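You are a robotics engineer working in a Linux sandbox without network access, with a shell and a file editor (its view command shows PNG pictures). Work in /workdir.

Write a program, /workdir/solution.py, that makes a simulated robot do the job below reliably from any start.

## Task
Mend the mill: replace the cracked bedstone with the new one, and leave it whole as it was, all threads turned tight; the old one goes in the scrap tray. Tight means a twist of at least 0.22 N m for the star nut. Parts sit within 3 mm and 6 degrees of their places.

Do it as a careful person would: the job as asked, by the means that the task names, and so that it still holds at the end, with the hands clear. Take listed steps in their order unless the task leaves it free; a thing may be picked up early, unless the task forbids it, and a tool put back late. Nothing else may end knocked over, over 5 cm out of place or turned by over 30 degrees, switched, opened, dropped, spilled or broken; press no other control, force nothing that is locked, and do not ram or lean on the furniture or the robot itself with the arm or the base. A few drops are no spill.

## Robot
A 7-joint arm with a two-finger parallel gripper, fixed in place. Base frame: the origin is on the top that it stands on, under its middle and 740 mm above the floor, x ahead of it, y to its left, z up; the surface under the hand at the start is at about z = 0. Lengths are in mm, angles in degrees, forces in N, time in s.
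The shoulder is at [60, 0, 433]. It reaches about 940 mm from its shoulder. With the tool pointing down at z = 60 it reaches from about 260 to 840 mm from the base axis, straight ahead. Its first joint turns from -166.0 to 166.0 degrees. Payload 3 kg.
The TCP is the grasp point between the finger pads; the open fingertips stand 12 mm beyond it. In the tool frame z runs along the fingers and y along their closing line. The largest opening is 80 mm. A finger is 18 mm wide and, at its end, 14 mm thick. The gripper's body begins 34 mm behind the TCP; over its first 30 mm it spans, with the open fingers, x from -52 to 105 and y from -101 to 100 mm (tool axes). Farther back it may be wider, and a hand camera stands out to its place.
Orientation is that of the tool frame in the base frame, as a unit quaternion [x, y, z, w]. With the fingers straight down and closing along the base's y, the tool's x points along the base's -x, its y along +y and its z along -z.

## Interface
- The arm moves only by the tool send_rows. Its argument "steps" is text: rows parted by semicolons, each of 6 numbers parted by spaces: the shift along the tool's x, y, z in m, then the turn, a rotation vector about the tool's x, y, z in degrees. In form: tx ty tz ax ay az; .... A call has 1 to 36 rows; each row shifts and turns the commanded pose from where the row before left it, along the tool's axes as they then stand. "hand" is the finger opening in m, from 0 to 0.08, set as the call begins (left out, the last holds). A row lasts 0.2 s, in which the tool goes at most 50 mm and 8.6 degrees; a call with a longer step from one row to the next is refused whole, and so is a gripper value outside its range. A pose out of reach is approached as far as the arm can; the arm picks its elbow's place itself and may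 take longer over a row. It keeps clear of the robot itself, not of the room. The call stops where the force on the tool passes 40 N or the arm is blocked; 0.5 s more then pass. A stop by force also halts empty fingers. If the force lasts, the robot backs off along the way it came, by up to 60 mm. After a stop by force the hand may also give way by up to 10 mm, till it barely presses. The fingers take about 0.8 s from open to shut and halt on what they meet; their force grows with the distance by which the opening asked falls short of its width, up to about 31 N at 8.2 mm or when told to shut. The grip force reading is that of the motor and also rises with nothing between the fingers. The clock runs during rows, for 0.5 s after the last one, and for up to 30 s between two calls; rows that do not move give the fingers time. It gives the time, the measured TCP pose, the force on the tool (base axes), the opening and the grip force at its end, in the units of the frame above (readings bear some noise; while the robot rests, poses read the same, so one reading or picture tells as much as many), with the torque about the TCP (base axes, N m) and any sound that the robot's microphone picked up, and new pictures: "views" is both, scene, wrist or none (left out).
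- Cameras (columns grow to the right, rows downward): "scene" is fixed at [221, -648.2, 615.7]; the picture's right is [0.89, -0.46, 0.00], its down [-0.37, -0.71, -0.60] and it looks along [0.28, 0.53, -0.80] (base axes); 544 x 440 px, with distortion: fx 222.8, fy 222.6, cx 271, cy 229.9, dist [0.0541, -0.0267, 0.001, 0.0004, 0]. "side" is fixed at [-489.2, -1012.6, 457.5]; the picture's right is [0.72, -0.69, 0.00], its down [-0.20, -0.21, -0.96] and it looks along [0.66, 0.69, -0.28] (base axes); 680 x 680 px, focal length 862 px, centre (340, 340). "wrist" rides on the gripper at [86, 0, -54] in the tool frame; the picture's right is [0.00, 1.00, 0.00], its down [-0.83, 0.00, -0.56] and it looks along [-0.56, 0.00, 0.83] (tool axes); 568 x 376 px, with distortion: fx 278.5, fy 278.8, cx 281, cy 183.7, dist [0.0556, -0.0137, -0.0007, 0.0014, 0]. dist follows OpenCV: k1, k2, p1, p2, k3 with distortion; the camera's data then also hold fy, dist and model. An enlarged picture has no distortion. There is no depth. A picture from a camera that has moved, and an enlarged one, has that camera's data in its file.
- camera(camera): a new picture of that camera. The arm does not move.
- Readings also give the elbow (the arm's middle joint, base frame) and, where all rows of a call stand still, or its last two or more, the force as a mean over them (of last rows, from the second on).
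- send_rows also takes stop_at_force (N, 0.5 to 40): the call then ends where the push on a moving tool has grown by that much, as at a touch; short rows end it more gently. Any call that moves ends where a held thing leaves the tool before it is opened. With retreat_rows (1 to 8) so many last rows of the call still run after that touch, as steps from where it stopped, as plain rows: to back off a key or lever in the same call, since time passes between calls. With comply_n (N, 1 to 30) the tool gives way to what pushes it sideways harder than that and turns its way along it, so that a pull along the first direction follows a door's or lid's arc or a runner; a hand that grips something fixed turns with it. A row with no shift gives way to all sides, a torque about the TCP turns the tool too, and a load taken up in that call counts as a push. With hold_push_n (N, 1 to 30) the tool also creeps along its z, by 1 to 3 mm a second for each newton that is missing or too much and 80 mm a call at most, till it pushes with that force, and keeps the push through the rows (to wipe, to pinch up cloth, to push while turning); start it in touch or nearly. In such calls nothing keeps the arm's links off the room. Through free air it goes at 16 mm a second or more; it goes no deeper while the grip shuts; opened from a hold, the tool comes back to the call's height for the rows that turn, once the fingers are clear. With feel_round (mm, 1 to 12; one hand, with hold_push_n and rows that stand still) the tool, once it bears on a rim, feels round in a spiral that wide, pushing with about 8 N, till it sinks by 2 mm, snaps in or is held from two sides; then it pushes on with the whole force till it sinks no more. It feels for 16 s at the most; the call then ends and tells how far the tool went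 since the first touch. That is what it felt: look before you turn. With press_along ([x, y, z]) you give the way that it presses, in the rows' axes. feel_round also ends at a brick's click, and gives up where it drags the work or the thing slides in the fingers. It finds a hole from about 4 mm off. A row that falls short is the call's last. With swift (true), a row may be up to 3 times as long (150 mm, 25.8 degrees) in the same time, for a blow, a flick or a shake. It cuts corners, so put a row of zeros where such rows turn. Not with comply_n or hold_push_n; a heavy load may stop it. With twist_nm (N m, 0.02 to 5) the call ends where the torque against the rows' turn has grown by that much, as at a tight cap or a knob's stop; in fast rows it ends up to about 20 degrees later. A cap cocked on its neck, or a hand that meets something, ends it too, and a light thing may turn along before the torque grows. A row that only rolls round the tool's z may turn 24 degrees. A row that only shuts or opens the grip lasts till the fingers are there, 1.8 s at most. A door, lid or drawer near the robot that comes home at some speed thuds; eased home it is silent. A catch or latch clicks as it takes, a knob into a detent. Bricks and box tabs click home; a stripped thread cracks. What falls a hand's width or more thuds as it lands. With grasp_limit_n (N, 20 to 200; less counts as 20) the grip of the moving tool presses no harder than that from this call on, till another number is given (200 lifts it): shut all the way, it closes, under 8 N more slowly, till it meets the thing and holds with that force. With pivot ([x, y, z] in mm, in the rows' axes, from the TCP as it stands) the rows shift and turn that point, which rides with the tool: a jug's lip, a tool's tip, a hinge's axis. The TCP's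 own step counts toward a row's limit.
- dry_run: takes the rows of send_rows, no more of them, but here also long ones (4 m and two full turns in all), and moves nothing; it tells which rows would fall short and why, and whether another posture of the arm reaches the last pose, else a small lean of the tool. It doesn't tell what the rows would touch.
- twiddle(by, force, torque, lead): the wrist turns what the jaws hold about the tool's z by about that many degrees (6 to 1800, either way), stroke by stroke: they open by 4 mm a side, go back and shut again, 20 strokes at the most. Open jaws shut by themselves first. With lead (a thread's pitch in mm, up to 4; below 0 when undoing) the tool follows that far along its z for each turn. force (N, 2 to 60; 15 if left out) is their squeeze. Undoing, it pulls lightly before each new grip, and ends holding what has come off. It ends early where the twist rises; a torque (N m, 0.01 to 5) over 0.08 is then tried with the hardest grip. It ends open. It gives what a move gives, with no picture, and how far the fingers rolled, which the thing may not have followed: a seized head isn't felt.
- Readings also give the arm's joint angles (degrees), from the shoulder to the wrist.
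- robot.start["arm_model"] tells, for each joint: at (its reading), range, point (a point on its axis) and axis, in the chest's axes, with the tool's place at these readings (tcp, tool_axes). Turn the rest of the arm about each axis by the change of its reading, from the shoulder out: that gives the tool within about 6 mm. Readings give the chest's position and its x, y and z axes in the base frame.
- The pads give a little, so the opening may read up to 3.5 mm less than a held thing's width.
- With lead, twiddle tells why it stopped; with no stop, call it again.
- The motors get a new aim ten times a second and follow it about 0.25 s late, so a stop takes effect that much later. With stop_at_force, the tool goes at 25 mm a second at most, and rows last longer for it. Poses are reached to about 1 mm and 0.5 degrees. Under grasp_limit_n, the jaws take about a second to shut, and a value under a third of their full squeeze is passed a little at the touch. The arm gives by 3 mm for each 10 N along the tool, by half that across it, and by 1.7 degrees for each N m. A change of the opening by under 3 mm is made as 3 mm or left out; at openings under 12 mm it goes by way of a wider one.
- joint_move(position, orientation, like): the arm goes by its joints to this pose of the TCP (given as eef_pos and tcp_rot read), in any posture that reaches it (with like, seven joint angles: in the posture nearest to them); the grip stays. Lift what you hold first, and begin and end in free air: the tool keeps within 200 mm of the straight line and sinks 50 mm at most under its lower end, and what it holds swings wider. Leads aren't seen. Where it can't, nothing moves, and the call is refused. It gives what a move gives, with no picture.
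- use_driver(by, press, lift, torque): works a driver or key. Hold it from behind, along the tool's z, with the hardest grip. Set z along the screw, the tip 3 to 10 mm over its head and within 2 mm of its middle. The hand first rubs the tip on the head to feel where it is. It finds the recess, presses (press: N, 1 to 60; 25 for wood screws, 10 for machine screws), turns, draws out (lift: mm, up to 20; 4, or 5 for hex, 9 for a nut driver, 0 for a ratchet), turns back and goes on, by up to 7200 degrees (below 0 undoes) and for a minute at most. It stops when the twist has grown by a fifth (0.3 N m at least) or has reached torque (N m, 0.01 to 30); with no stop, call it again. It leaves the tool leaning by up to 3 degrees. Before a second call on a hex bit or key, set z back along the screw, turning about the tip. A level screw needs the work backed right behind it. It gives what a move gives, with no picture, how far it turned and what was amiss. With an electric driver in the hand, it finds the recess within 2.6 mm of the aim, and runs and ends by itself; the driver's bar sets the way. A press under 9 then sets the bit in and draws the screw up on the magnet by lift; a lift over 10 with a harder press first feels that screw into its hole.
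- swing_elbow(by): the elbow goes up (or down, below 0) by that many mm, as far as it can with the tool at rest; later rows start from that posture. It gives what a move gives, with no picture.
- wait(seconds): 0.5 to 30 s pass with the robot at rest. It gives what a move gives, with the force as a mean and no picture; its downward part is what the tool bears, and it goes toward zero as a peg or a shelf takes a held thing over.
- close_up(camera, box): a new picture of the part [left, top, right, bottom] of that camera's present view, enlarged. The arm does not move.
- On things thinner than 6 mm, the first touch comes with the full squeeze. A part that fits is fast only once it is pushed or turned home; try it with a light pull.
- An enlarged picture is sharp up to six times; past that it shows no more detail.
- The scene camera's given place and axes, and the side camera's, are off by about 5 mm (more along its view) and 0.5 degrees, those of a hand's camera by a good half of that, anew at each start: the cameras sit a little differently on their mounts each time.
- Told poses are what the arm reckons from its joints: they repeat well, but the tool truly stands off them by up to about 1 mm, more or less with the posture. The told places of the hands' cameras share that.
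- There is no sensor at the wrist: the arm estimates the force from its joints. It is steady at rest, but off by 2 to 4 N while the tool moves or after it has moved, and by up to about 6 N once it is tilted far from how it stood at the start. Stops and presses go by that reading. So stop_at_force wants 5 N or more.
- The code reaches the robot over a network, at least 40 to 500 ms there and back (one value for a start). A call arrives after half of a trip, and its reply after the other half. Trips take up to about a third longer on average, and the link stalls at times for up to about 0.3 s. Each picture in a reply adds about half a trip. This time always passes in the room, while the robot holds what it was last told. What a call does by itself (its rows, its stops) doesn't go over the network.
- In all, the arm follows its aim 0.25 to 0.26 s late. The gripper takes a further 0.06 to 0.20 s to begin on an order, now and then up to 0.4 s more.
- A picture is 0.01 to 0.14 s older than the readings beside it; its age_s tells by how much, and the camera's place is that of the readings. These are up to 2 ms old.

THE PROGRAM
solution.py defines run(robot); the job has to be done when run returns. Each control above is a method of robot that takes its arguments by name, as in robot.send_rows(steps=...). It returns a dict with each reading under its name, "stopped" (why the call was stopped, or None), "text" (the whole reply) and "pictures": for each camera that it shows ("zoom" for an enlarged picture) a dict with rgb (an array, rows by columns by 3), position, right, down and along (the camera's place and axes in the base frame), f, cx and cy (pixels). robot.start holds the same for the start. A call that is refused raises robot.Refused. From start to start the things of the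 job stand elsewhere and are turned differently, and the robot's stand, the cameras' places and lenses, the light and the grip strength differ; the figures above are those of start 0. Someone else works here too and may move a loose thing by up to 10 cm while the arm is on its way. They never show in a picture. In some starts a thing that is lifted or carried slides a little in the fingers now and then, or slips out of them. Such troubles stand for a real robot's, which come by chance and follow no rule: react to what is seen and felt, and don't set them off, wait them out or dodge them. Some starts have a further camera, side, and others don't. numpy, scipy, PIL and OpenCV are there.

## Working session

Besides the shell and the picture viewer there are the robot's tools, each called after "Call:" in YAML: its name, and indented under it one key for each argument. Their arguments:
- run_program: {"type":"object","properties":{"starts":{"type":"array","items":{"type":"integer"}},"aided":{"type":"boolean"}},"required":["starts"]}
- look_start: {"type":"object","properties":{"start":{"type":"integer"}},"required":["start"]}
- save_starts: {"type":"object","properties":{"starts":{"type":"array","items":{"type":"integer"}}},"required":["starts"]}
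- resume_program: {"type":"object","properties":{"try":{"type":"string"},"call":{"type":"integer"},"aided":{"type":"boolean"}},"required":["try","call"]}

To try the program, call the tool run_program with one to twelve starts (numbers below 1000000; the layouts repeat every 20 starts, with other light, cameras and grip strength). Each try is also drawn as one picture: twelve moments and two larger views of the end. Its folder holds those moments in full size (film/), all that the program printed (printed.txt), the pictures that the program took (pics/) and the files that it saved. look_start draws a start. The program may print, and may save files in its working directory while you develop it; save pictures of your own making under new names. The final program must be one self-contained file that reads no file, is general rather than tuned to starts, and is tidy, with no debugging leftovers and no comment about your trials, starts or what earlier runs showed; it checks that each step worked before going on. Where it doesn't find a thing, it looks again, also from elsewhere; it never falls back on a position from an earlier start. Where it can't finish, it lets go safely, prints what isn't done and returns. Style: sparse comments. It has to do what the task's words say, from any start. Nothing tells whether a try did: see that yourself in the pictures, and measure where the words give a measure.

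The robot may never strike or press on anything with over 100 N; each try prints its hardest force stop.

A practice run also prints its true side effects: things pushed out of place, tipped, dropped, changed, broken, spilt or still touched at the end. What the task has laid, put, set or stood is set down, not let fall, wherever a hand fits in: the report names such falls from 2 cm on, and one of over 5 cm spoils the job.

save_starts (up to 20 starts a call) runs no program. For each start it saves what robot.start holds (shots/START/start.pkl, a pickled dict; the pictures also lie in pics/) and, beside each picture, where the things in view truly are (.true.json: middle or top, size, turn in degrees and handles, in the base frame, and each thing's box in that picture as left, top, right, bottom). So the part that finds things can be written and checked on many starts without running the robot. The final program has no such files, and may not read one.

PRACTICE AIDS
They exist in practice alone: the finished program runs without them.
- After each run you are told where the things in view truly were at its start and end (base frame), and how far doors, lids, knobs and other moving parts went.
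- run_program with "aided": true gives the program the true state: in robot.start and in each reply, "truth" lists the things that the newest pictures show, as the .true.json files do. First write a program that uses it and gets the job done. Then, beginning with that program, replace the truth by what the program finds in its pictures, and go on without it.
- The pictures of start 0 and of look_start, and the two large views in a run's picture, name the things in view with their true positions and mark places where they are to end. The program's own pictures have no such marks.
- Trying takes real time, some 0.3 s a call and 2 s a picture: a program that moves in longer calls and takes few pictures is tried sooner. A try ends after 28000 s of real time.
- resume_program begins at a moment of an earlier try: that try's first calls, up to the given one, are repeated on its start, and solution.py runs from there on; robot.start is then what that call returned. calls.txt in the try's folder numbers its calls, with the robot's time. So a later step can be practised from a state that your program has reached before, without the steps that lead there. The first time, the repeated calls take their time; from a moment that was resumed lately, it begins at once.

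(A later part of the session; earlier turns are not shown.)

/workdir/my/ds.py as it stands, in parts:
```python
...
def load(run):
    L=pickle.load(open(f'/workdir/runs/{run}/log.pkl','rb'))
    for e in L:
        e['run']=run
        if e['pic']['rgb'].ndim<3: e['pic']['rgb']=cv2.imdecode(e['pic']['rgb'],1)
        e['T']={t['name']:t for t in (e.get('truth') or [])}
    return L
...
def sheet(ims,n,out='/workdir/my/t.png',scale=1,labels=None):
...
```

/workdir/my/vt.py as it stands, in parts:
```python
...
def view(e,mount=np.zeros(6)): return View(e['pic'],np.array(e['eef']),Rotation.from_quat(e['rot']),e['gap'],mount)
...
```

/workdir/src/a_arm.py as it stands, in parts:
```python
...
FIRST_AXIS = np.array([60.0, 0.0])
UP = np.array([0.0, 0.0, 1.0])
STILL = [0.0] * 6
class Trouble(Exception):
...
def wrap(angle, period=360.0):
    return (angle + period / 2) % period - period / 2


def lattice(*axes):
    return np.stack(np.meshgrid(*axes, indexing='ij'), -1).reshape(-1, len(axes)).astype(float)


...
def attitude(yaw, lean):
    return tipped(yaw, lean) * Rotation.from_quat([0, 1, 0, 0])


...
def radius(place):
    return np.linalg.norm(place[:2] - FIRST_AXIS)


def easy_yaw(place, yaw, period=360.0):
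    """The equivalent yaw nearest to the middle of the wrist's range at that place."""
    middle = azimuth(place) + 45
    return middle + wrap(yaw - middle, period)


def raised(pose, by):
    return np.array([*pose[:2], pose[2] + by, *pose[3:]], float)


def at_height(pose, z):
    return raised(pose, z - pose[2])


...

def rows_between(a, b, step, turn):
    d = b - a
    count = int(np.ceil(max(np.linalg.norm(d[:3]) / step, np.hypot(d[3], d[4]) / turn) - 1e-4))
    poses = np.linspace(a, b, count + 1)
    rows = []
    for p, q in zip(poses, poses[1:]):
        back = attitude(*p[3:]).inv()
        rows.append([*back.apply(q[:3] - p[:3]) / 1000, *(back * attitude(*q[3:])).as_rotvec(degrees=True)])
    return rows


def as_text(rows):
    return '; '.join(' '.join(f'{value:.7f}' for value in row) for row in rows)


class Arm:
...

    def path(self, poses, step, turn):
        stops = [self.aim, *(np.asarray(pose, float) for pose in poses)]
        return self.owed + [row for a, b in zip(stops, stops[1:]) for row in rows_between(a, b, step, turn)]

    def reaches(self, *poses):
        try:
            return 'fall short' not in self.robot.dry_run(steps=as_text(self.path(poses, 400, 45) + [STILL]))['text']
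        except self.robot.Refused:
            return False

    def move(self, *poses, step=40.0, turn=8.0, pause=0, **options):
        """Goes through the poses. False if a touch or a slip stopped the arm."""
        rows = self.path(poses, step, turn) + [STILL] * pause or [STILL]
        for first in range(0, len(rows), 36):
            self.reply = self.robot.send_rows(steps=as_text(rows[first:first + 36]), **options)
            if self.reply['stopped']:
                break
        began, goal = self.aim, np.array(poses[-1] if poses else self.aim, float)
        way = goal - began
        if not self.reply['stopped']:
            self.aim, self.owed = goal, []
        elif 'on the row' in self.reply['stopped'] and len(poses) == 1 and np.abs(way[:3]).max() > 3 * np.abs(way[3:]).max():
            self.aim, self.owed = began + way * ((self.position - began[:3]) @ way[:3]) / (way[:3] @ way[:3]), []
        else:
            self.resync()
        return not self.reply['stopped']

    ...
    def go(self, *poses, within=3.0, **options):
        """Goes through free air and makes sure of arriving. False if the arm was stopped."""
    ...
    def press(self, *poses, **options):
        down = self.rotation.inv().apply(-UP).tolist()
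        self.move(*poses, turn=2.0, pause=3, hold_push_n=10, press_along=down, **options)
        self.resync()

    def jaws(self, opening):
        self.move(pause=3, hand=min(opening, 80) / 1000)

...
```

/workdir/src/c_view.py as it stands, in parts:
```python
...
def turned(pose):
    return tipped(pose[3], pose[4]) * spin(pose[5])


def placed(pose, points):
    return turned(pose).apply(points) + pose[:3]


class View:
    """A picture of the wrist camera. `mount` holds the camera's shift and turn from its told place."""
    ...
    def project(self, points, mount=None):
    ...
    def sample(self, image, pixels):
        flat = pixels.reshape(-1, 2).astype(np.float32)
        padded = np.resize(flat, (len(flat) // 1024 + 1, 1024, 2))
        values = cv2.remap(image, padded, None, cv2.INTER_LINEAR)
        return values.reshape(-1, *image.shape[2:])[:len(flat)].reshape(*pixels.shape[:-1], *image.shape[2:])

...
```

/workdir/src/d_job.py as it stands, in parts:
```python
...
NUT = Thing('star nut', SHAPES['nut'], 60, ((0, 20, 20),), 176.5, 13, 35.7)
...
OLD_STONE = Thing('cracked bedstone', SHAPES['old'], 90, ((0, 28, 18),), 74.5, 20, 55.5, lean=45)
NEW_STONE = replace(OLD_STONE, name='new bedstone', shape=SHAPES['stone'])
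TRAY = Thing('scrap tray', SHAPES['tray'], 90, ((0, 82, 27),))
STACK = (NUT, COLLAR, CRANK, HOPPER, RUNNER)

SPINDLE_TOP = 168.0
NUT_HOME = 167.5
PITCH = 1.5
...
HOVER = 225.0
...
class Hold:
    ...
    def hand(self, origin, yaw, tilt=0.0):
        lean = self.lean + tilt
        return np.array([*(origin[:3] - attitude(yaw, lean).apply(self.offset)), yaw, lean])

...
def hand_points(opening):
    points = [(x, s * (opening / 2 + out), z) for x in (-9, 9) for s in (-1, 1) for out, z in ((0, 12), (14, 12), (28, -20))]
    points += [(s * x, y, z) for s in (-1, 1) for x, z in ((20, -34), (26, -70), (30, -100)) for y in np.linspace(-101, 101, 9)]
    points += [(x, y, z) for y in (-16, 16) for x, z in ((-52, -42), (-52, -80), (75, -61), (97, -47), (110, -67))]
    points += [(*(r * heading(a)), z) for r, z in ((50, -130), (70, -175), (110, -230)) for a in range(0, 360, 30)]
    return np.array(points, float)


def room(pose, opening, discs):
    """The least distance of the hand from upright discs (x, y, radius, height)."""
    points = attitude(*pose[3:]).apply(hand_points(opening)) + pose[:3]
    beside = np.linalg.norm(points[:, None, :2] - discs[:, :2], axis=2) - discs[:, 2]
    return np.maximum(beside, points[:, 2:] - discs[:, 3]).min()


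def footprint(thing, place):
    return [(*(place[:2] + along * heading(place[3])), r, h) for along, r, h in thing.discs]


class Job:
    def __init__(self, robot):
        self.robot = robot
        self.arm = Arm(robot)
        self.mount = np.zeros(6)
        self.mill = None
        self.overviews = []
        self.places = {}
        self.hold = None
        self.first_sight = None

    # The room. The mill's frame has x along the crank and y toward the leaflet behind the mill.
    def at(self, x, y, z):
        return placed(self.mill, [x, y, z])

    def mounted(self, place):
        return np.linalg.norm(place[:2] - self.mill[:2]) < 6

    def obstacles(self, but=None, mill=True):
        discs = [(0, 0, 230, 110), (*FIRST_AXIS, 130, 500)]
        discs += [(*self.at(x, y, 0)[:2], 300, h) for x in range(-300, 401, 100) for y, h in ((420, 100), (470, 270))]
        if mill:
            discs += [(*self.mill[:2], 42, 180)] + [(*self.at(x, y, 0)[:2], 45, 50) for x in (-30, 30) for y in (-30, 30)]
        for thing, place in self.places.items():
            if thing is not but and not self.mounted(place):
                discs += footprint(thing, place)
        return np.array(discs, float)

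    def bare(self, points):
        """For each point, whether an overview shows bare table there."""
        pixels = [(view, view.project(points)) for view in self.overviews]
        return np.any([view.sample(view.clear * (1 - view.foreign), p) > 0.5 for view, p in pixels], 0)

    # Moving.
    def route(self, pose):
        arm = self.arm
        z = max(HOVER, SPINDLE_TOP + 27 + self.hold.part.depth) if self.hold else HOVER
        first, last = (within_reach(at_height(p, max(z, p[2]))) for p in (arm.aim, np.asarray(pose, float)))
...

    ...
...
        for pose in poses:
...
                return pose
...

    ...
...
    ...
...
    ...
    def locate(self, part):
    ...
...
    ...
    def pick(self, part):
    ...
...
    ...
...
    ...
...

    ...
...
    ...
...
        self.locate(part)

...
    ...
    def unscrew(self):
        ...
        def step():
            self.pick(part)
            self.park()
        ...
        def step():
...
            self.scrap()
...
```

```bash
        middle = (first + last) / 2
        middle[:2] = FIRST_AXIS + (radius(first) + radius(last)) / 2 * heading((azimuth(first) + azimuth(last)) / 2)
        return [at_height(arm.aim, max(arm.aim[2], z - 100)), first, middle, last]

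    def travel(self, pose, **options):
        self.go(*self.route(pose), **options)
        if np.abs(self.arm.aim - pose).max() > 0.01:
            self.go(pose, **options)

    def go(self, *poses, **options):
        arrived = self.arm.go(*poses, **options)
        self.check_grip()
        if not arrived:
            raise Trouble('something is in the way of the arm')

    def check_grip(self):
        if self.hold and self.arm.gap < self.hold.part.width - 6:
            raise Slipped(f'the {self.hold.part.name} slips out of the fingers')

    def reachable(self, poses):
        for pose in poses:
            if self.arm.reaches(*self.route(pose), raised(pose, 90), pose):
                return pose
        raise Trouble('no safe pose is within reach')

    # Seeing.
    def look(self):
        arm = self.arm
        arm.move(views='wrist')
        self.check_grip()
        return View(arm.reply['pictures']['wrist'], arm.position, arm.rotation, arm.gap, self.mount)

    def look_down_on(self, place, height, turn=0.0):
        """A view from above a place; None if that is out of reach."""
        pose = within_reach(np.array([*place[:2], height, easy_yaw(place, azimuth(place) + turn), 20]))
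        if not self.arm.reaches(*self.route(pose), pose):
            return None
        self.travel(pose)
        return self.look()

    def sweep(self):
        yield self.look()
        start = azimuth(self.arm.position)
        self.go(at_height(self.arm.aim, max(self.arm.aim[2], OVERVIEW)), hand=0.08)
        for lean in (10, -10):
            for angle in sorted(range(-90, 91, 30), key=lambda angle: abs(angle - start)):
                pose = np.array([*(FIRST_AXIS + 305 * heading(angle)), OVERVIEW + 30, angle, lean])
                if self.arm.reaches(*self.route(pose)):
                    self.travel(pose)
                    yield self.look()

    def find_mill(self):
        shape = SHAPES['mill']
        for view in self.sweep():
            ahead = np.array([*(view.told[:2] + 230 * heading(self.arm.aim[3])), 0, 0, 0, 0])
            pose, support = search(view, shape, ahead, 450, 90)
            if support < SURE:
                continue
            self.go(at_height(self.arm.aim, max(self.arm.aim[2], OVERVIEW)), hand=0.08)
            view = self.look_down_on(pose, OVERVIEW)
            if view is None:
                continue
            self.mill, support = fit(view, shape, pose, lattice(span(12, 2), span(12, 2), [0]), [[0, 0, 0]], [3, 3, 0, 2, 0, 0])
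            crank, _ = fit(view, CRANK.shape, raised(self.mill, CRANK.seat), lattice(span(4, 1), span(4, 1), [0]),
                           lattice(range(0, 360, 90), [0], [0]), [1, 1, 0, 2, 0, 0])
            if support > SURE:
                self.mill[3] += 90 * round((crank[3] - self.mill[3]) / 90)
                return view
        raise Trouble('the mill is nowhere to be seen')

    def survey(self):
        self.overviews.append(self.find_mill())
        for x, y in ((200, -60), (150, -220), (-50, -220)):
            view = self.look_down_on(self.at(x, y, 0), OVERVIEW)
            self.overviews += [view] if view else []
        views = self.overviews[:1] * 2 + self.overviews[-1:]
        for turn in (-90, 0, 90):
            self.travel([*self.at(0, 0, 250), easy_yaw(self.mill, self.mill[3] + 30, 90) + turn, 0])
            views.append(self.look())
        self.mill, self.mount[:] = refine(views, SHAPES['mill'], self.mill, [4, 4, 0, 2, 0, 0], [2, 2, 2, 0.25, 0.25, 0.25], (7, 5, 3, 2, 2))
        if min(view.support(SHAPES['mill'], self.mill)[0] for view in views[-3:]) < SURE:
            raise Trouble('the views of the mill do not agree')
        for part in (*STACK, OLD_STONE):
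            self.places[part] = raised(self.mill, part.seat)
        for thing in (TRAY, NEW_STONE):
            self.places[thing] = np.array([*self.at(130, -60, thing.rest), 0, 0, 0])
            place, support = max((self.search(thing, view, 360) for view in self.overviews), key=lambda found: found[1])
            if support > SURE:
                self.places[thing] = place
            else:
                self.find(thing)

    def search(self, thing, view, reach):
        guess = np.array([*self.places[thing][:2], thing.rest, self.places[thing][3], thing.rest_tilt, 0])
        taken = [disc for disc in self.obstacles(but=thing) if thing is not OLD_STONE or disc[2] != TRAY.discs[0][1]]
        return search(view, thing.shape, guess, reach, thing.symmetry, taken)

    def find(self, thing):
        """Looks for a thing on the table, first where it was and then all round the mill."""
        near = [(self.places[thing], 260, turn, 140) for turn in (0, 90)]
        far = [(self.at(x, y, 0), 340, 45, 400) for x, y in ((150, -150), (-100, -150), (250, 30), (-100, 30), (0, -330), (300, -250))]
        for place, height, turn, reach in near + far:
            view = self.look_down_on(place, height, turn)
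            if view:
                found, support = self.search(thing, view, reach)
                if support > SURE:
                    self.places[thing] = found
                    return
        raise Trouble(f'the {thing.name} is nowhere to be seen')

    def confirm(self, thing, view):
        """Whether a thing is about where it was; if so, its place is brought up to date."""
        place = self.places[thing]
        turns = lattice(span(min(thing.symmetry / 2, 16), 4), [0], [0])
        found, support = fit(view, thing.shape, place, lattice(span(9, 1.5), span(9, 1.5), [0]), turns,
                             [3, 3, 0, 3 * bool(thing.symmetry), 0, 0])
        if support > SURE:
            self.places[thing] = found
        return support > SURE

    def see_on_spindle(self, part):
        """The part's pose on the spindle, seen from above; None if it is not there."""
        lowest = NUT_HOME if part is NUT else part.seat
        heights = np.arange(-3, SPINDLE_TOP + part.depth - lowest, 1.5)
        yaws = span(part.symmetry / 2, 3)
        guess = np.array([*self.at(0, 0, lowest), self.places[part][3], 0, 0])
        for turn in (0, -40):
            yaw = easy_yaw(self.mill, self.mill[3] - (90 if part.lean else 0) + turn)
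            self.travel([*self.at(0, 0, HOVER), yaw, part.lean])
            found, support = fit(self.look(), part.shape, guess, lattice([0], [0], heights), lattice(yaws, [0], [0]),
                                 [0.7, 0.7, 3, 3 * bool(part.symmetry), 0, 0])
            if support > 0.42 and found[2] > lowest - 7:
                return np.array([*self.mill[:2], *found[2:]])
        return None

    def locate(self, part):
        if self.mounted(self.places[part]):
            found = self.see_on_spindle(part)
            if found is not None:
                seated = abs(found[2] - part.seat) < 8
                self.places[part] = at_height(found, part.seat) if seated else found
                return
        self.find(part)

    def see_in_hand(self):
        """How the held part lies in the fingers, as [x, z, lean, twist]; None if the picture does not tell."""
        arm, hold = self.arm, self.hold
        part, view = hold.part, self.look()
        shifts = arm.rotation.apply(lattice(span(9, 1.5), [0], np.arange(-6, 16, 1.5)))
        turns = lattice([0], [0] if part.lean else span(12, 4), span(12, 4) if part.symmetry > 60 else [0])
        pose, support = fit(view, part.shape, hold.pose(arm), shifts, turns, [2, 2, 2, 0, 3, 3 * bool(part.symmetry)])
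        x, _, z = arm.rotation.inv().apply(pose[:3] - arm.position)
        return np.array([x, z, arm.aim[4] - pose[4], pose[5]]) if support > 0.45 else None

    def update_hold(self):
        """Takes over any slide since the grasp; comparing two sights cancels the camera's errors."""
        sight = self.see_in_hand()
        if sight is not None:
            hold, seen = self.first_sight
            x, z, lean, twist = sight - seen
            slid = np.hypot(x, z) > 1.5 or abs(lean) > (4 if hold.part.lean else 1.5)
            self.hold = Hold(hold.part, hold.offset + np.array([x, 0, z]) * slid, hold.lean + lean * slid,
                             sight[3] if hold.part.symmetry > 60 else hold.twist)

    # Handling.
    def best_grip(self, part):
        place = self.places[part]
        mounted = self.mounted(place)
        discs = self.obstacles(but=part, mill=not mounted)
        usual = self.mill[3] - (90 if part.lean else 0)
        yaws = place[3] + np.arange(0, 360, part.symmetry) if part in (NUT, CRANK) else usual + np.arange(0, 360, 15)
        options = []
        for lean in {part.lean} if mounted else {part.lean, 0}:
            for yaw in yaws:
                pose = np.array([*place[:3], easy_yaw(place, yaw), lean + place[4]])
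                on_mill = wrap(yaw + self.mill[3] - place[3] - usual, part.symmetry if 0 < part.symmetry < 180 else 360)
                space = room(pose, part.opening, discs)
                cost = abs(on_mill) / 15 + abs(wrap(yaw - usual)) / 45 - min(space, 12)
                options.append((min(space, 3), lean, -cost, pose))
        options.sort(key=lambda option: option[:3], reverse=True)
        return self.reachable(option[3] for option in options if option[0] > -8)

    def approach(self, part):
        """Brings the open fingers round a part. False if it is not where it was."""
        arm, before = self.arm, self.places[part]
        pose = self.best_grip(part)
        if self.mounted(before):
            self.travel(at_height(pose, HOVER), hand=part.opening / 1000)
            self.go(raised(pose, 30), within=1.5)
        else:
            self.travel(raised(pose, 90), hand=part.opening / 1000, within=1.5)
            if not arm.move(raised(pose, 35), stop_at_force=8) or not self.confirm(part, self.look()):
                return False
            moved = self.places[part] - before
            pose += [*moved[:3], moved[3] if part in (NUT, CRANK) else 0, 0]
            self.go(raised(pose, 30))
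        return arm.lower(pose) < 3.5

    def grasp(self, part):
        arm, place = self.arm, self.places[part]
        offset = arm.rotation.inv().apply(place[:3] - arm.position) * [1, 0, 1]
        self.hold = Hold(part, offset, arm.aim[4] - place[4], 0.0 if part is NUT else place[3] - arm.aim[3])
        arm.jaws(0)
        self.check_grip()
        sight = self.see_in_hand()
        self.first_sight = self.hold, np.array([*offset[::2], self.hold.lean, self.hold.twist]) if sight is None else sight

    def lift_off(self):
        arm = self.arm
        clear = SPINDLE_TOP + 22 + self.hold.part.depth if self.mounted(arm.position) else arm.aim[2] + 60
        if arm.aim[2] < clear - 12:
            arm.move(raised(arm.aim, 12), stop_at_force=20)
            self.check_grip()
            self.go(at_height(arm.aim, clear), step=15)

    def pick(self, part):
        self.arm.lift_elbow()
        if self.mounted(self.places[part]):
            self.locate(part)
        for _ in range(4):
            if self.approach(part):
                self.grasp(part)
                self.lift_off()
                return
            self.go(raised(self.arm.aim, 60))
            self.locate(part)
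        raise Trouble(f'the fingers do not get round the {part.name}')

    def release(self):
        part, pose = self.hold.part, self.hold.pose(self.arm)
        self.places[part] = np.array([*pose[:3], pose[3] + pose[5], 0, 0])
        self.hold = None
        self.arm.jaws(part.opening)
        return part

    def set_down(self, pose, floor=0.0):
        """Lowers the held part till it touches and lets go. False, still holding it, if it meets something too early."""
        arm = self.arm
        self.travel(raised(pose, 90))
        planned = self.hold.pose(arm)
        self.update_hold()
        pose = self.hold.hand(planned - [0, 0, 90, 0, 0, 0], pose[3], planned[4])
        self.go(raised(pose, 85))
        left = arm.lower(pose, beyond=12, force=6)
        self.check_grip()
        if left > 8:
            self.go(raised(pose, 90))
            return False
        part = self.release()
        self.places[part][[2, 4]] = part.rest + floor, part.rest_tilt
        self.go(raised(arm.aim, 40), step=20)
        self.go(raised(arm.aim, 60))
        if not self.confirm(part, self.look()):
            self.find(part)
        return True

    def parking_spots(self):
        hold, part = self.hold, self.hold.part
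        discs = self.obstacles(but=part)
        spared = [(*self.places[thing][:2], r, 20) for thing, r in ((TRAY, 110), (NEW_STONE, 85)) if thing is not part]
        discs = np.r_[discs, spared]
        ring = np.array([heading(a) * k for a in range(0, 360, 30) for k in (0.5, 1)])
        options = []
        for x, y in lattice(range(-160, 391, 30), range(-310, 51, 30)):
            origin = self.at(x, y, part.rest)
            for turn in (-135, -90, -45, 0, 45, 180) if 340 < radius(origin) < 700 else ():
                yaw = easy_yaw(origin, self.mill[3] + turn)
                own = np.array(footprint(part, np.r_[origin, yaw + hold.twist]))
                space = (np.linalg.norm(own[:, None, :2] - discs[:, :2], axis=2) - own[:, 2:3] - discs[:, 2]).min()
                if space > 15:
                    pose = hold.hand(origin, yaw, part.rest_tilt)
                    regrip = np.array([*origin, yaw, part.lean + part.rest_tilt])
                    space = min(space - 10, room(pose, part.opening, discs), room(regrip, part.opening, discs), 20)
                    options.append((np.hypot(x, y) / 60 + abs(turn + 45) / 90 - space, pose, own))
        for _, pose, own in sorted(options, key=lambda option: option[0]):
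            around = np.concatenate([disc[:2] + ring * (disc[2] + 30) for disc in own])
            if self.bare(np.c_[around, np.zeros(len(around))]).all():
                yield pose

    def park(self):
        blocked = []
        for _ in range(3):
            pose = self.reachable(p for p in self.parking_spots() if all(np.linalg.norm(p[:2] - b) > 90 for b in blocked))
            if self.set_down(pose):
                return
            blocked.append(pose[:2])
        raise Trouble(f'there is no room for the {self.hold.part.name}')

    def in_tray(self):
        tray = self.places[TRAY]
        return np.abs(turned(tray).inv().apply(self.places[OLD_STONE][:3] - tray[:3])[:2]).max() < 34

    def scrap(self):
        tray, discs = self.places[TRAY], self.obstacles(but=TRAY)
        # Tilting the stone keeps the leaning hand above the tray's walls.
        tilt = -12 if self.hold.lean > 30 else 0
        origin = raised(tray, OLD_STONE.rest + TRAY_FLOOR - tilt / 2)
        poses = [self.hold.hand(origin, easy_yaw(tray, tray[3] + turn), tilt) for turn in range(0, 360, 15)]
        poses.sort(key=lambda pose: abs(wrap(pose[3] - tray[3] - 45, 90)) / 5 - min(room(pose, 80, discs), 25))
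        if not self.set_down(self.reachable(poses), TRAY_FLOOR):
            self.park()
        if not self.confirm(TRAY, self.look()):
            self.find(TRAY)

    def thread_on(self, pose):
        """Slides the held part down the spindle, feeling for the way where it sticks. True once it is seated."""
        arm, part = self.arm, self.hold.part
        for attempt in range(5):
            left = arm.lower(np.array([*arm.aim[:2], pose[2], *arm.aim[3:]]), beyond=6, force=10)
            self.check_grip()
            if left < 2.8:
                return True
            if attempt % 2 and left < 14 and part.symmetry > 60:
                arm.press(*(arm.aim + [0, 0, 0, turn, 0] for turn in (5, -5, 0)))
            elif attempt < 4:
                arm.press(feel_round=4)
            self.check_grip()
        return False

    def put_on(self, yaw):
        """Sets the held part on the spindle, turned to that yaw."""
        part = self.hold.part
        usual = self.mill[3] - (90 if part.lean else 0)
        seat, rise = self.at(0, 0, part.seat), SPINDLE_TOP + part.depth - part.seat
        turns = np.arange(0, 360, part.symmetry or 45)
        turns = sorted(turns, key=lambda turn: abs(wrap(yaw + turn - self.hold.twist - usual)) + 60 * (turn != 0 and not 0 < part.symmetry < 180))
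        poses = [self.hold.hand(seat, easy_yaw(seat, yaw + turn - self.hold.twist)) for turn in turns]
        pose = self.reachable(poses)
        yaw = pose[3] + self.hold.twist
        self.travel(raised(pose, rise + 25))
        for _ in range(3):
            self.update_hold()
            pose = self.hold.hand(seat, yaw - self.hold.twist)
            self.go(raised(pose, rise + 8), within=1.2)
            if self.thread_on(pose):
                self.release()
                self.places[part][:3] = seat
                return
            self.lift_off()
        raise Trouble(f'the {part.name} does not go onto the spindle')

    def after_slip(self):
        part, pose = self.hold.part, self.hold.pose(self.arm)
        self.release()
        self.places[part][2] = part.seat if self.mounted(pose) else part.rest
        self.go(at_height(self.arm.aim, max(self.arm.aim[2], HOVER if self.mounted(pose) else 130)), step=20)
        self.locate(part)

    def persist(self, step, done, what):
        """Repeats a step, recovering from slips, until it has worked."""
        for _ in range(5):
            try:
                step()
            except Slipped:
                self.after_slip()
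            if done():
                return
        raise Trouble(f'{what} failed again and again')

    # The nut is turned in strokes: open, roll back, shut, roll.
    def stroke(self, yaw, height, way, **options):
        arm = self.arm
        arm.jaws(50)
        self.go([*self.at(0, 0, height), arm.aim[3], 0], [*self.at(0, 0, height), yaw, 0], turn=23.9)
        arm.jaws(0)
        if abs(arm.gap - NUT.width) > 6:
            raise Trouble('the fingers miss the star nut')
        return arm.move([*self.at(0, 0, height + way * PITCH * STROKE / 360), yaw + way * STROKE, 0], turn=23.9, **options)

    def unscrew(self):
        arm, nut = self.arm, self.see_on_spindle(NUT)
        if nut is None:
            raise Trouble('the star nut is not on the spindle')
        self.nut_home = nut[2]
        yaw = easy_yaw(self.mill, nut[3], 60) - STROKE / 2
        self.travel([*self.at(0, 0, 200), yaw, 0], hand=0.06, within=1.2)
        if arm.lower([*self.at(0, 0, NUT_HOME), yaw, 0]) > 3.5:
            raise Trouble('the fingers do not get round the star nut')
        for count in range(18):
            height = min(NUT_HOME + count * PITCH * STROKE / 360, NUT.seat)
            self.stroke(yaw, height, 1)
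            if height >= NUT.seat:
                self.places[NUT] = np.array([*arm.position, arm.aim[3], 0, 0])
                self.grasp(NUT)
                free = arm.move(raised(arm.aim, 10), step=2.5, stop_at_force=8)
                self.check_grip()
                if free:
                    self.lift_off()
                    return
                self.hold = None
        raise Trouble('the star nut does not come off')

    def screw_on(self):
        arm = self.arm
        yaw = easy_yaw(self.mill, arm.aim[3], 60) + STROKE / 2
        for count in range(7):
            if not self.stroke(yaw, NUT.seat - count * PITCH * STROKE / 360, -1, twist_nm=0.6):
                break
        for _ in range(4):
            tight = 'torque asked for' in arm.twiddle(by=720, force=20, lead=PITCH, torque=TIGHT)
            if tight:
                break
        arm.jaws(60)
        self.go(at_height(arm.aim, HOVER), step=20)
        nut = self.see_on_spindle(NUT)
        if not tight or nut is None or abs(nut[2] - self.nut_home) > 1.5:
            raise Trouble('the star nut does not go home')

    # The job.
    def take_off(self, part):
        def step():
            self.pick(part)
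            self.park()
        self.persist(step, lambda: not self.mounted(self.places[part]), f'taking off the {part.name}')

    def take_off_nut(self):
        try:
            self.unscrew()
            self.park()
        except Slipped:
            self.after_slip()
            if self.mounted(self.places[NUT]):
                self.take_off(NUT)

    def scrap_old_stone(self):
        def step():
            self.pick(OLD_STONE)
            self.scrap()
        self.persist(step, self.in_tray, 'scrapping the cracked bedstone')

    def refit(self, part):
        yaw = self.mill[3]

        def step():
            self.pick(part)
            if self.hold.lean < part.lean - 20:
                self.park()
                return
            self.put_on(yaw)
            if part is not NUT:
                self.go(at_height(self.arm.aim, HOVER), step=25)
                self.locate(part)

        def seated():
            place = self.places[part]
            askew = wrap(place[3] - yaw, part.symmetry) if part.symmetry > 60 else 0
            return self.mounted(place) and place[2] == part.seat and abs(askew) < 3.5
        self.persist(step, seated, f'fitting the {part.name}')

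    def steps(self):
        steps = [('looking the mill over', self.survey), ('taking off the star nut', self.take_off_nut)]
        steps += [(f'taking off the {part.name}', lambda part=part: self.take_off(part)) for part in STACK[1:]]
        steps += [('scrapping the cracked bedstone', self.scrap_old_stone)]
        steps += [(f'fitting the {part.name}', lambda part=part: self.refit(part)) for part in (NEW_STONE, *STACK[::-1])]
        return steps + [('tightening the star nut', self.screw_on)]

    def let_go(self):
        arm = self.arm
        with suppress(Trouble, self.robot.Refused):
            if self.hold:
                self.lift_off()
                self.park()
        with suppress(Trouble, self.robot.Refused):
            if self.hold and arm.gap > 10:
                arm.lower(at_height(arm.aim, 13))
            self.hold = None
            arm.jaws(arm.gap + 20)
            arm.move(at_height(arm.aim, max(arm.aim[2], HOVER + 50)), stop_at_force=20)


def run(robot):
    job = Job(robot)
    steps = job.steps()
    for index, (_, step) in enumerate(steps):
        try:
            step()
        except (Trouble, robot.Refused) as trouble:
            job.let_go()
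            print(f'Stopped: {trouble}. Not done: {", ".join(name for name, _ in steps[index:])}.')
            return
    job.arm.move(raised(job.arm.aim, 80))
    print('The mill is mended.')
E
cat > src/z_log.py <<'E'


import pickle, builtins, traceback, sys
TRACE = open('trace.txt', 'w', buffering=1)
ITEMS = []; DEPTH = [0]; TRUTH = {}
def say(*a): builtins.print('  ' * DEPTH[0] + ' '.join(map(str, a)), file=TRACE)
def short(v):
    if isinstance(v, Thing): return v.name
    if isinstance(v, Hold): return f'Hold({short(v.offset)},{v.lean:.1f},{v.twist:.1f})'
    if isinstance(v, Shape): return [k for k, s in SHAPES.items() if s is v][0]
    if isinstance(v, np.ndarray): return str(np.round(v, 1).tolist()).replace(' ', '') if v.size < 8 else '..'
    if isinstance(v, (tuple, list)): return '(' + ','.join(short(x) for x in v[:7]) + ')'
    if isinstance(v, (float, np.floating)): return f'{v:.2f}'
    return str(v)[:30] if isinstance(v, (str, int, bool, np.bool_, type(None))) else '.'
def traced(cls, name):
    f = getattr(cls, name)
    def g(self, *a, **k):
        say('>', name, *map(short, a)); DEPTH[0] += 1
        try: r = f(self, *a, **k)
        except Exception as e: DEPTH[0] -= 1; say('<!', name, repr(e)); raise
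        DEPTH[0] -= 1
        extra = short(self.hold) if name in ('grasp', 'update_hold') else short(self.places.get(a[0])) if name in ('confirm', 'find', 'locate') else short(self.mill) + short(self.mount) if name in ('survey', 'find_mill') else ''
        say('<', name, short(r), extra)
        return r
    setattr(cls, name, g)
for n in 'find_mill survey find confirm see_on_spindle locate see_in_hand update_hold best_grip approach grasp lift_off pick set_down park scrap thread_on put_on after_slip unscrew screw_on take_off refit let_go'.split():
    traced(Job, n)
_move, _twiddle, _look, _fit, _search, _elbow, _run = Arm.move, Arm.twiddle, Job.look, fit, search, Arm.lift_elbow, run
def note(arm, what):
    r = arm.reply; snd = [l for l in r['text'].split('\n') if 'heard' in l]
    say(f"{r['clock']:.0f}s {what}", short(arm.aim), 'e', short(arm.position - arm.aim[:3]), 'F', short(np.array(r['wrist_force'])), 'Tz', r['wrist_torque'][2], 'gap', r['finger_gap'], 'j3', r['joint angles'][2], (r['stopped'] or '')[:60], *snd)
def move(self, *p, **k):
    r = _move(self, *p, **k); note(self, ','.join(k) or 'move'); return r
def twiddle(self, **k):
    r = _twiddle(self, **k); note(self, 'twiddle ' + str(self.reply.get('fingers rolled'))); return r
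def look(self):
    try: return _look(self)
    finally:
        r = self.arm.reply
        if 'wrist' in r.get('pictures', {}):
            p = dict(r['pictures']['wrist']); p['rgb'] = cv2.imencode('.png', np.asarray(p['rgb']))[1]
            TRUTH.clear(); TRUTH.update({t['name']: t for t in r.get('truth') or []})
            ITEMS.append(dict(tag=sys._getframe(1).f_code.co_name, cam='wrist', pic=p, eef=r['eef_pos'], rot=r['tcp_rot'], gap=r['finger_gap'], clock=r['clock'], truth=r.get('truth'), mount=self.mount.copy(), fits=[]))
            say('PIC', len(ITEMS) - 1)
TN = dict(nut=('star nut', 3), collar=('brass collar', 9), crank=('mill crank', 0), hopper=('mill hopper', 44), runner=('runner stone', 11), stone=('new bedstone', 11), old=('cracked bedstone', 11), tray=('scrap tray', 0), mill=('mill hopper', 0))
def tell(what, shape, r):
    k = short(shape); t = TRUTH.get(TN[k][0]); err = ''
    if t:
        c = placed(r[0], [37, 0, -16] if k == 'crank' else [0, 0, -TN[k][1]])
        err = f"ERR {short(c - np.array(t.get('centre') or t['top']))} yaw {wrap(r[0][3] + r[0][5] - t['yaw'], 60 if k == 'nut' else 90):.1f} true tilt {t.get('tilt')}"
    say(what, k, short(r[0]), f'support {r[1]:.2f}', err)
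    ITEMS and ITEMS[-1]['fits'].append((k, r[0].copy(), r[1]))
QUIET = [0]
def fit(view, shape, *a):
    r = _fit(view, shape, *a)
    QUIET[0] or tell('FIT', shape, r); return r
def search(view, shape, *a):
    QUIET[0] = 1; r = _search(view, shape, *a); QUIET[0] = 0
    tell('SEARCH', shape, r); return r
Arm.move, Arm.twiddle, Job.look = move, twiddle, look
def run(robot):
    try: _run(robot)
    except Exception: traceback.print_exc(file=TRACE); raise
    finally: pickle.dump(ITEMS, open('log.pkl', 'wb'))
E
cat > my/build.sh <<'E'
#!/bin/sh
cd /workdir
if [ "$1" = dev ]; then cat src/a_arm.py src/b_shapes.py src/c_view.py src/d_job.py src/z_log.py > solution.py
else cat src/a_arm.py src/b_shapes.py src/c_view.py src/d_job.py > solution.py; fi
python -m py_compile solution.py && wc -l solution.py; python -m pyflakes solution.py 2>/dev/null | head
E
chmod +x my/build.sh; my/build.sh dev; grep -h "stopped in row\|stopped" runs/015_start8/trace.txt | cut -c90- | sort | uniq -c | sort -rn | head -5; grep -n "on the row" -r my/*.py runs/*/printed.txt | head -3 | cut -c1-400
```

```text
1123 solution.py
      1 p 80.0 stopped in row 1: the force on the tool changed by as much as was aske
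      1 p 55.0 stopped in row 4: the force on the tool changed by as much as was aske
      1 p 53.2 stopped in row 4: the force on the tool changed by as much as was aske
      1 gap 55.0 stopped in row 1: the force on the tool changed by as much as was aske
      1 gap 35.5 stopped in row 1: the force on the tool changed by as much as was aske
my/a_arm_old.py:123:            along_line = 'on the row' in self.reply['stopped']
runs/008_start12/printed.txt:11:go [ 400 -100   10] -> [399.8, -99.9, 12.2] [0.2, 0.9, 1.1] [0.0, 0.02, -0.17] 35.7 stopped in row 1: the force on the tool changed by as much as was asked; the commanded pose now lies on the row's line, as far along as the tool got
runs/008_start12/printed.txt:20:go [ 400 -170   10] -> [399.4, -170.1, 12.8] [0.0, 3.0, -0.5] [-0.28, 0.13, -0.08] 28.9 stopped in row 1: the force on the tool changed by as much as was asked; the commanded pose now lies on the row's line, as far along as the tool got
```

```bash
cd /workdir && python - <<'E'
import re
def sub(s,a,b,n=1):
    assert s.count(a)>=1,a
    return s.replace(a,b) if n==0 else s.replace(a,b,n)
def cut(s,a,b,new):
    i=s.index(a); j=s.index(b,i); return s[:i]+new+s[j:]
s=open('src/a_arm.py').read()
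s=cut(s,"def rows_between(","    poses = np.linspace","""def rows_between(a, b, step, turn):
    d = b - a
    only_rolls = np.linalg.norm(d[:3]) < abs(d[3]) / 220 and max(abs(a[4]), abs(b[4])) < 0.01
    turn = turn if only_rolls else min(turn, 8.0)
    count = int(np.ceil(max(np.linalg.norm(d[:3]) / step, np.hypot(d[3], d[4]) / turn) - 1e-4))
""")
s=sub(s,"step=40.0, turn=8.0,","step=40.0, turn=23.9,")
s=sub(s,"""        try:
            return 'fall short' not in self.robot.dry_run(steps=as_text(self.path(poses, 400, 45) + [STILL]))['text']
""","""        try:
            return 'fall short' not in self.robot.dry_run(steps=as_text(self.path(poses, 400, 45, 45) + [STILL]))['text']
""")
s=sub(s,"def rows_between(a, b, step, turn):","def rows_between(a, b, step, turn, roll):")
s=sub(s,"    turn = turn if only_rolls else min(turn, 8.0)\n","")
s=sub(s,"np.hypot(d[3], d[4]) / turn)","np.hypot(d[3], d[4]) / (roll if only_rolls else turn))")
s=sub(s,"def path(self, poses, step, turn):","def path(self, poses, *limits):")
s=sub(s,"rows_between(a, b, step, turn)]","rows_between(a, b, *limits)]")
s=sub(s,"step=40.0, turn=23.9,","step=40.0, roll=23.9,")
s=sub(s,"self.path(poses, step, turn) +","self.path(poses, step, min(roll, 8.0), roll) +")
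s=sub(s,"turn=2.0, pause=3","roll=2.0, pause=3")
open('src/a_arm.py','w').write(s)

s=open('src/d_job.py').read()
s=sub(s,", turn=23.9","",0)
s=sub(s,"""    points = attitude(*pose[3:]).apply(hand_points(opening)) + pose[:3]
""","""    points = attitude(*pose[3:]).apply(hand_points(opening)) + pose[:3]
    discs = discs[np.argsort(np.linalg.norm(discs[:, :2] - pose[:2], axis=1) - discs[:, 2])[:250]]
""")
s=sub(s,"        self.overviews = []\n","        self.clutter = []\n")
s=sub(s,"        self.first_sight = None\n","        self.first_sight = None\n        self.nut_home = None\n")
s=cut(s,"    def obstacles(","    # Moving.",'''    def obstacles(self, but=(), mill=True):
        discs = [(*FIRST_AXIS, 130, 500), *self.clutter]
        if mill:
            discs += [(*self.mill[:2], 42, 180)] + [(*self.at(x, y, 0)[:2], 45, 50) for x in (-30, 30) for y in (-30, 30)]
        for thing, place in self.places.items():
            if thing not in but and not self.mounted(place):
                discs += footprint(thing, place)
        return np.array(discs, float)

    def map_clutter(self, overviews):
        """Takes all else that is not seen to be bare table for an obstacle, the taller the farther it reaches."""
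        xs, ys = np.arange(-400, 521, 20), np.arange(-460, 401, 20)
        points = placed(self.mill, lattice(xs, ys, [0]))
        free = np.any([view.sample(view.clear * (1 - view.foreign), view.project(points)) > 0.5 for view in overviews], 0)
        for x, y, r, _ in self.obstacles()[1:]:
            free |= np.hypot(points[:, 0] - x, points[:, 1] - y) < r + 25
        depth = 20 * cv2.distanceTransform(np.uint8(~free).reshape(len(xs), -1), cv2.DIST_L2, 5).ravel()
        self.clutter = [(x, y, 14, min(2.5 * d + 20, 280)) for (x, y, _), d in zip(points, depth) if d > 0]

''')
s=sub(s,"self.overviews.append(self.find_mill())","overviews = [self.find_mill()]")
s=sub(s,"self.overviews","overviews",0)
s=sub(s,"""            else:
                self.find(thing)

    def search""","""            else:
                self.find(thing)
        self.map_clutter(overviews)

    def search""")
s=cut(s,"        taken = [disc","    def find(self","""        taken = self.obstacles(but=(thing, TRAY) if thing is OLD_STONE else (thing,))
        found, support = search(view, thing.shape, guess, reach, thing.symmetry, taken)
        found[3] = guess[3] + wrap(found[3] - guess[3], thing.symmetry or 360)
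        return found, support

""")
s=sub(s,"but=part","but=(part,)",0); s=sub(s,"but=TRAY","but=(TRAY,)",0)
s=sub(s,"if option[0] > -8)","if option[0] > -6)")
s=cut(s,"        sight = self.see_in_hand()\n        self.first_sight","    def lift_off","""        sight, expected = self.see_in_hand(), np.array([*offset[::2], self.hold.lean, self.hold.twist])
        trusted = sight is not None and np.abs(sight - expected)[:2].max() < 4
        self.first_sight = self.hold, sight if trusted else expected

""")
s=cut(s,"    def parking_spots(","    def park(",'''    def parking_spots(self):
        """Hand poses that set the held part on free table, the roomy ones near the mill first."""
        hold, part = self.hold, self.hold.part
        spared = [(*self.places[thing][:2], r, 20) for thing, r in ((TRAY, 110), (NEW_STONE, 85)) if thing is not part]
        discs = np.r_[self.obstacles(but=(part,)), spared]
        spots = lattice(range(-160, 391, 30), range(-340, 51, 30), (-135, -90, -45, 0, 45, 180))
        spots = spots[np.argsort(np.hypot(spots[:, 0], spots[:, 1]) / 60 + np.abs(spots[:, 2] + 45) / 90)]
        for needed in (20, 6):
            for origin, turn in zip(placed(self.mill, spots * [1, 1, 0]) + part.rest * UP, spots[:, 2]):
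                yaw = easy_yaw(origin, self.mill[3] + turn)
                own = np.array(footprint(part, np.r_[origin, yaw + hold.twist]))
                space = (np.linalg.norm(own[:, None, :2] - discs[:, :2], axis=2) - own[:, 2:3] - discs[:, 2]).min()
                if 340 < radius(origin) < 700 and space > needed + 10:
                    poses = hold.hand(origin, yaw, part.rest_tilt), np.array([*origin, yaw, part.lean + part.rest_tilt])
                    if all(room(pose, part.opening, discs) > needed for pose in poses):
                        yield poses[0]

''')
s=sub(s,"beyond=6, force=10)","beyond=10, force=10)")
s=sub(s,"        pose = self.reachable(poses)\n        yaw =","        discs = self.obstacles(but=(part,), mill=False)\n        pose = self.reachable(sorted(poses, key=lambda pose: room(pose, part.opening, discs) < 0))\n        yaw =")
s=cut(s,"    def persist(","    # The nut is",'''    def persist(self, step, *arguments):
        """Repeats a step, recovering from slips, until it tells that it has worked."""
        for _ in range(6):
            try:
                if step(*arguments):
                    return
            except Slipped:
                self.after_slip()
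        raise Trouble('a step fails again and again')

''')
s=cut(s,"        arm.jaws(60)\n        self.go(at_height","        nut = self.see","""        arm.jaws(50)
        self.go([*arm.aim[:3], easy_yaw(self.mill, self.mill[3]), 0])
""")
s=cut(s,"    # The job.","    def let_go",'''    # The steps of the job; each tells whether it has worked.
    def take_off(self, part):
        if self.mounted(self.places[part]):
            if part is NUT and self.places[NUT][2] < NUT.seat - 4:
                self.unscrew()
            else:
                self.pick(part)
            self.park()
        return not self.mounted(self.places[part])

    def scrap(self):
        if not self.in_tray():
            self.pick(OLD_STONE)
            self.put_in_tray()
        return self.in_tray()

    def refit(self, part):
        self.pick(part)
        if self.hold.lean < part.lean - 20:
            self.park()
            return False
        self.put_on()
        self.go(at_height(self.arm.aim, HOVER), step=25)
        self.locate(part)
        place = self.places[part]
        askew = wrap(place[3] - self.mill[3], part.symmetry) if part.symmetry > 60 else 0
        return self.mounted(place) and place[2] == part.seat and abs(askew) < 3.5

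    def steps(self):
        return [('looking the mill over', self.survey),
                *((f'taking off the {part.name}', self.take_off, part) for part in STACK),
                ('scrapping the cracked bedstone', self.scrap),
                *((f'fitting the {part.name}', self.refit, part) for part in (NEW_STONE, *STACK[::-1])),
                ('tightening the star nut', self.screw_on)]

''')
s=sub(s,"    def scrap(self):\n        tray, discs","    def put_in_tray(self):\n        tray, discs")
s=sub(s,'''    def put_on(self, yaw):
        """Sets the held part on the spindle, turned to that yaw."""
        part = self.hold.part
''','''    def put_on(self):
        part, yaw = self.hold.part, self.mill[3]
''')
s=sub(s,"""        for part in (*STACK, OLD_STONE):
            self.places[part] = raised(self.mill, part.seat)
""","""        for part in (*STACK, OLD_STONE):
            self.places[part] = raised(self.mill, NUT_HOME if part is NUT else part.seat)
""")
s=sub(s,"        self.map_clutter(overviews)\n","        self.map_clutter(overviews)\n        return True\n")
s=sub(s,"""        if not tight or nut is None or abs(nut[2] - self.nut_home) > 1.5:
            raise Trouble('the star nut does not go home')
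""","""        if not tight or nut is None or abs(nut[2] - self.nut_home) > 1.5:
            raise Trouble('the star nut does not go home')
        return True
""")
s=sub(s,"""    for index, (_, step) in enumerate(steps):
        try:
            step()
""","""    for index, (_, *step) in enumerate(steps):
        try:
            job.persist(*step)
""")
s=sub(s,"name for name, _ in steps","name for name, *_ in steps")
s=sub(s,"seated = abs(found[2] - part.seat) < 8","seated = abs(found[2] - part.seat) < (4 if part is NUT else 8)")
open('src/d_job.py','w').write(s)
s=open('src/z_log.py').read()
s=sub(s,"park scrap","park scrap put_in_tray")
open('src/z_log.py','w').write(s)
E
my/build.sh dev
cat > my/t17.py <<'E'
import sys; sys.path.insert(0,'/workdir/my'); import ds
exec(compile(''.join(open(f'/workdir/src/{f}').read() for f in ('a_arm.py','b_shapes.py','c_view.py','d_job.py')),'v','exec'))
import pickle,time
M=pickle.load(open('mounts.pkl','rb')); ims=[]
for r in ds.RUNS:
    L=ds.load(r); j=Job.__new__(Job); j.mill=M[r][0]; j.clutter=[]; j.places={}; T={}
    for e in L:
        if e['tag'] in('start','survey'): T.update(e['T'])
    j.places[TRAY]=np.r_[T['scrap tray'].get('top',T['scrap tray'].get('centre'))[:2],0,0,0,0]; j.places[NEW_STONE]=np.r_[T['new bedstone']['centre'][:2],20,T['new bedstone']['yaw'],0,0]
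    j.map_clutter([View(e['pic'],np.array(e['eef']),Rotation.from_quat(e['rot']),e['gap'],M[r][1]) for e in L if e['tag']=='survey'])
    t=time.time(); hands=[]
    for p in STACK:
        j.hold=Hold(p,np.zeros(3),p.lean,90 if p.lean else 0); pose=next(j.parking_spots()); j.places[p]=np.r_[pose[:4],p.rest_tilt,0]; hands.append((pose,p))
    print(r,round(time.time()-t,1))
    im=np.full((450,480,3),255,np.uint8); f=lambda q:tuple(int(v) for v in (turned(j.mill).inv().apply(np.r_[q[:2]-j.mill[:2],0])[:2]*[.5,-.5]+[210,210]))
    for x,y,rr,h in j.obstacles(): cv2.circle(im,f(np.array([x,y])),int(rr/2),(int(min(h,280)*.9),90,200-int(min(h,280)*.7)),-1 if rr==14 else 2)
    for pose,p in hands:
        for q in attitude(*pose[3:]).apply(hand_points(p.opening))+pose[:3]:
            if q[2]<100: cv2.circle(im,f(q),1,(0,160,0),-1)
    ims.append(im)
ds.sheet(ims,3,labels=ds.RUNS)
E
cd my && python t17.py
```

```text
1116 solution.py
013_start12 0.4
015_start0 0.5
015_start3 0.4
015_start5 0.5
015_start8 0.4
015_start11 0.4
015_start13 0.3
015_start14 0.5
015_start17 0.3
```

View /workdir/my/t.png

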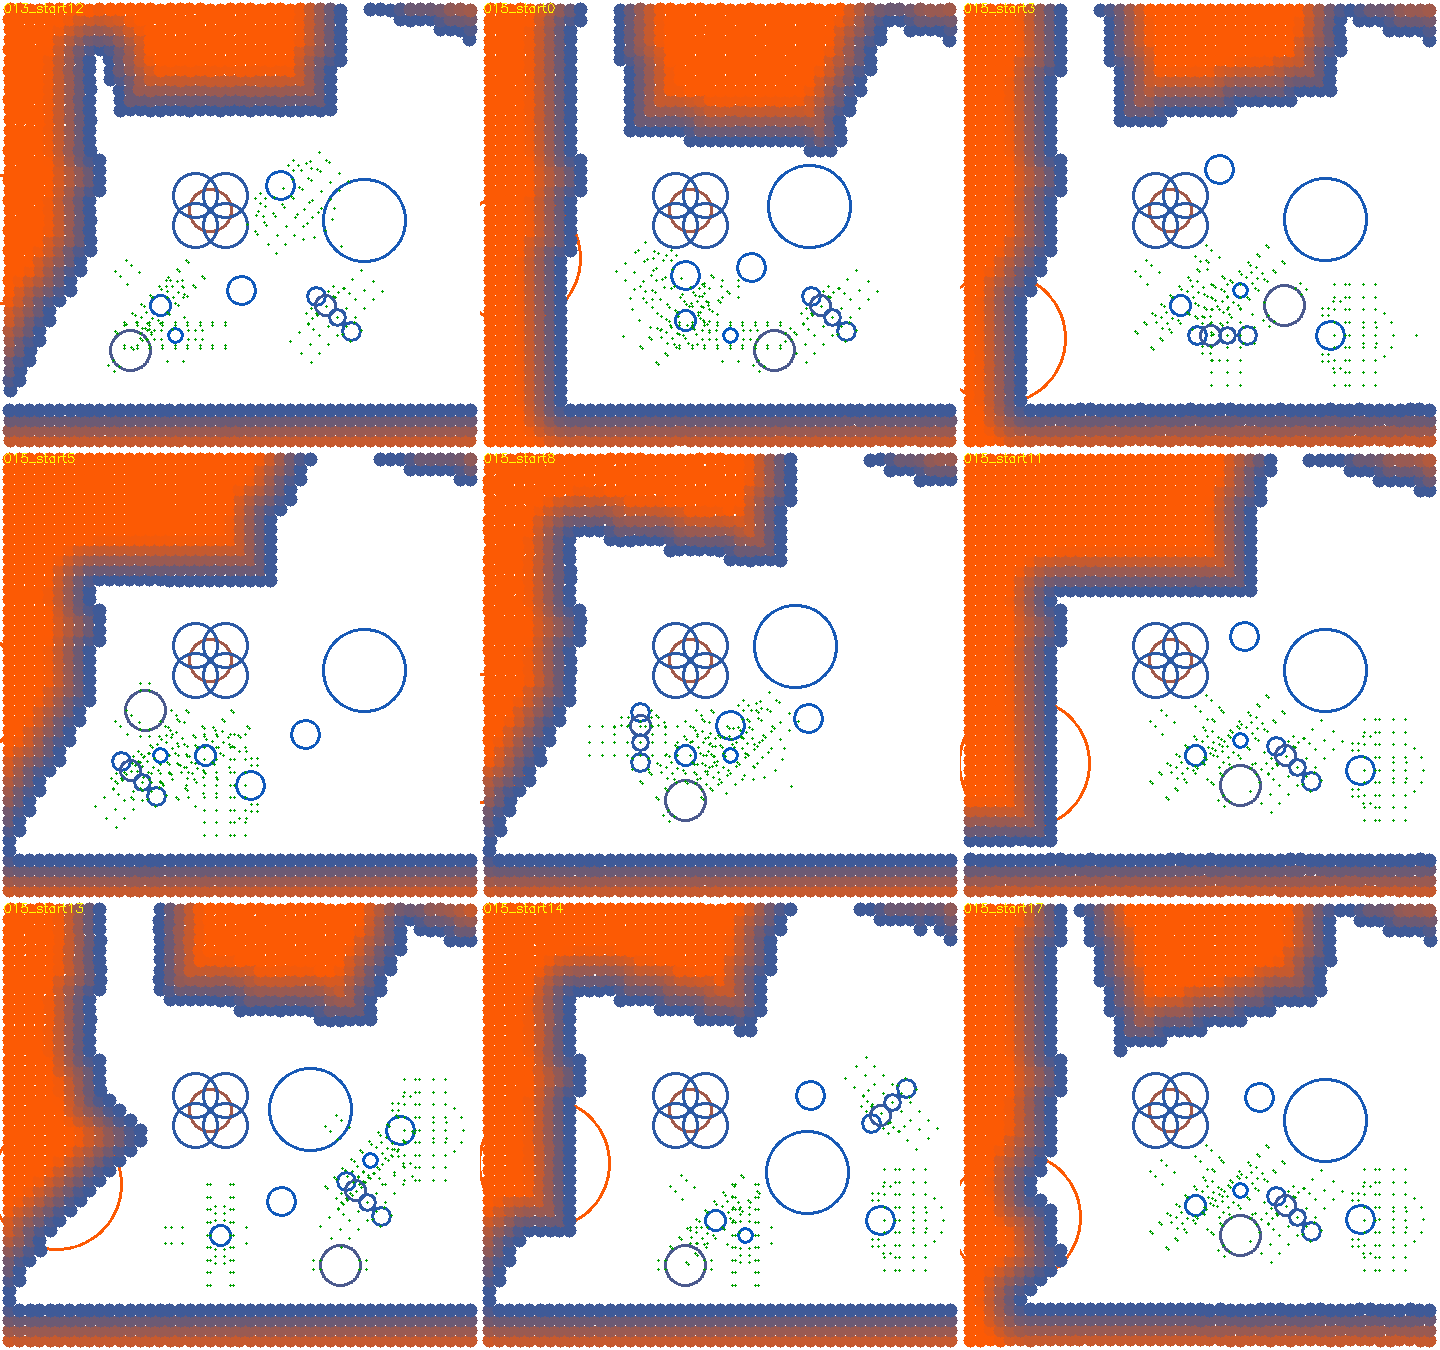

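```bash
cd /workdir && python - <<'E'
s=open('src/d_job.py').read()
s=s.replace("discs = [(*FIRST_AXIS, 130, 500), *self.clutter]","discs = ROBOT + self.clutter")
s=s.replace("self.obstacles()[1:]","self.obstacles()[len(ROBOT):]")
s=s.replace("SPINDLE_TOP = 168.0\n","ROBOT = [(0, 0, 230, 110), (*FIRST_AXIS, 130, 500)]\nSPINDLE_TOP = 168.0\n")
open('src/d_job.py','w').write(s)
E
my/build.sh dev
```

```text
1117 solution.py
```

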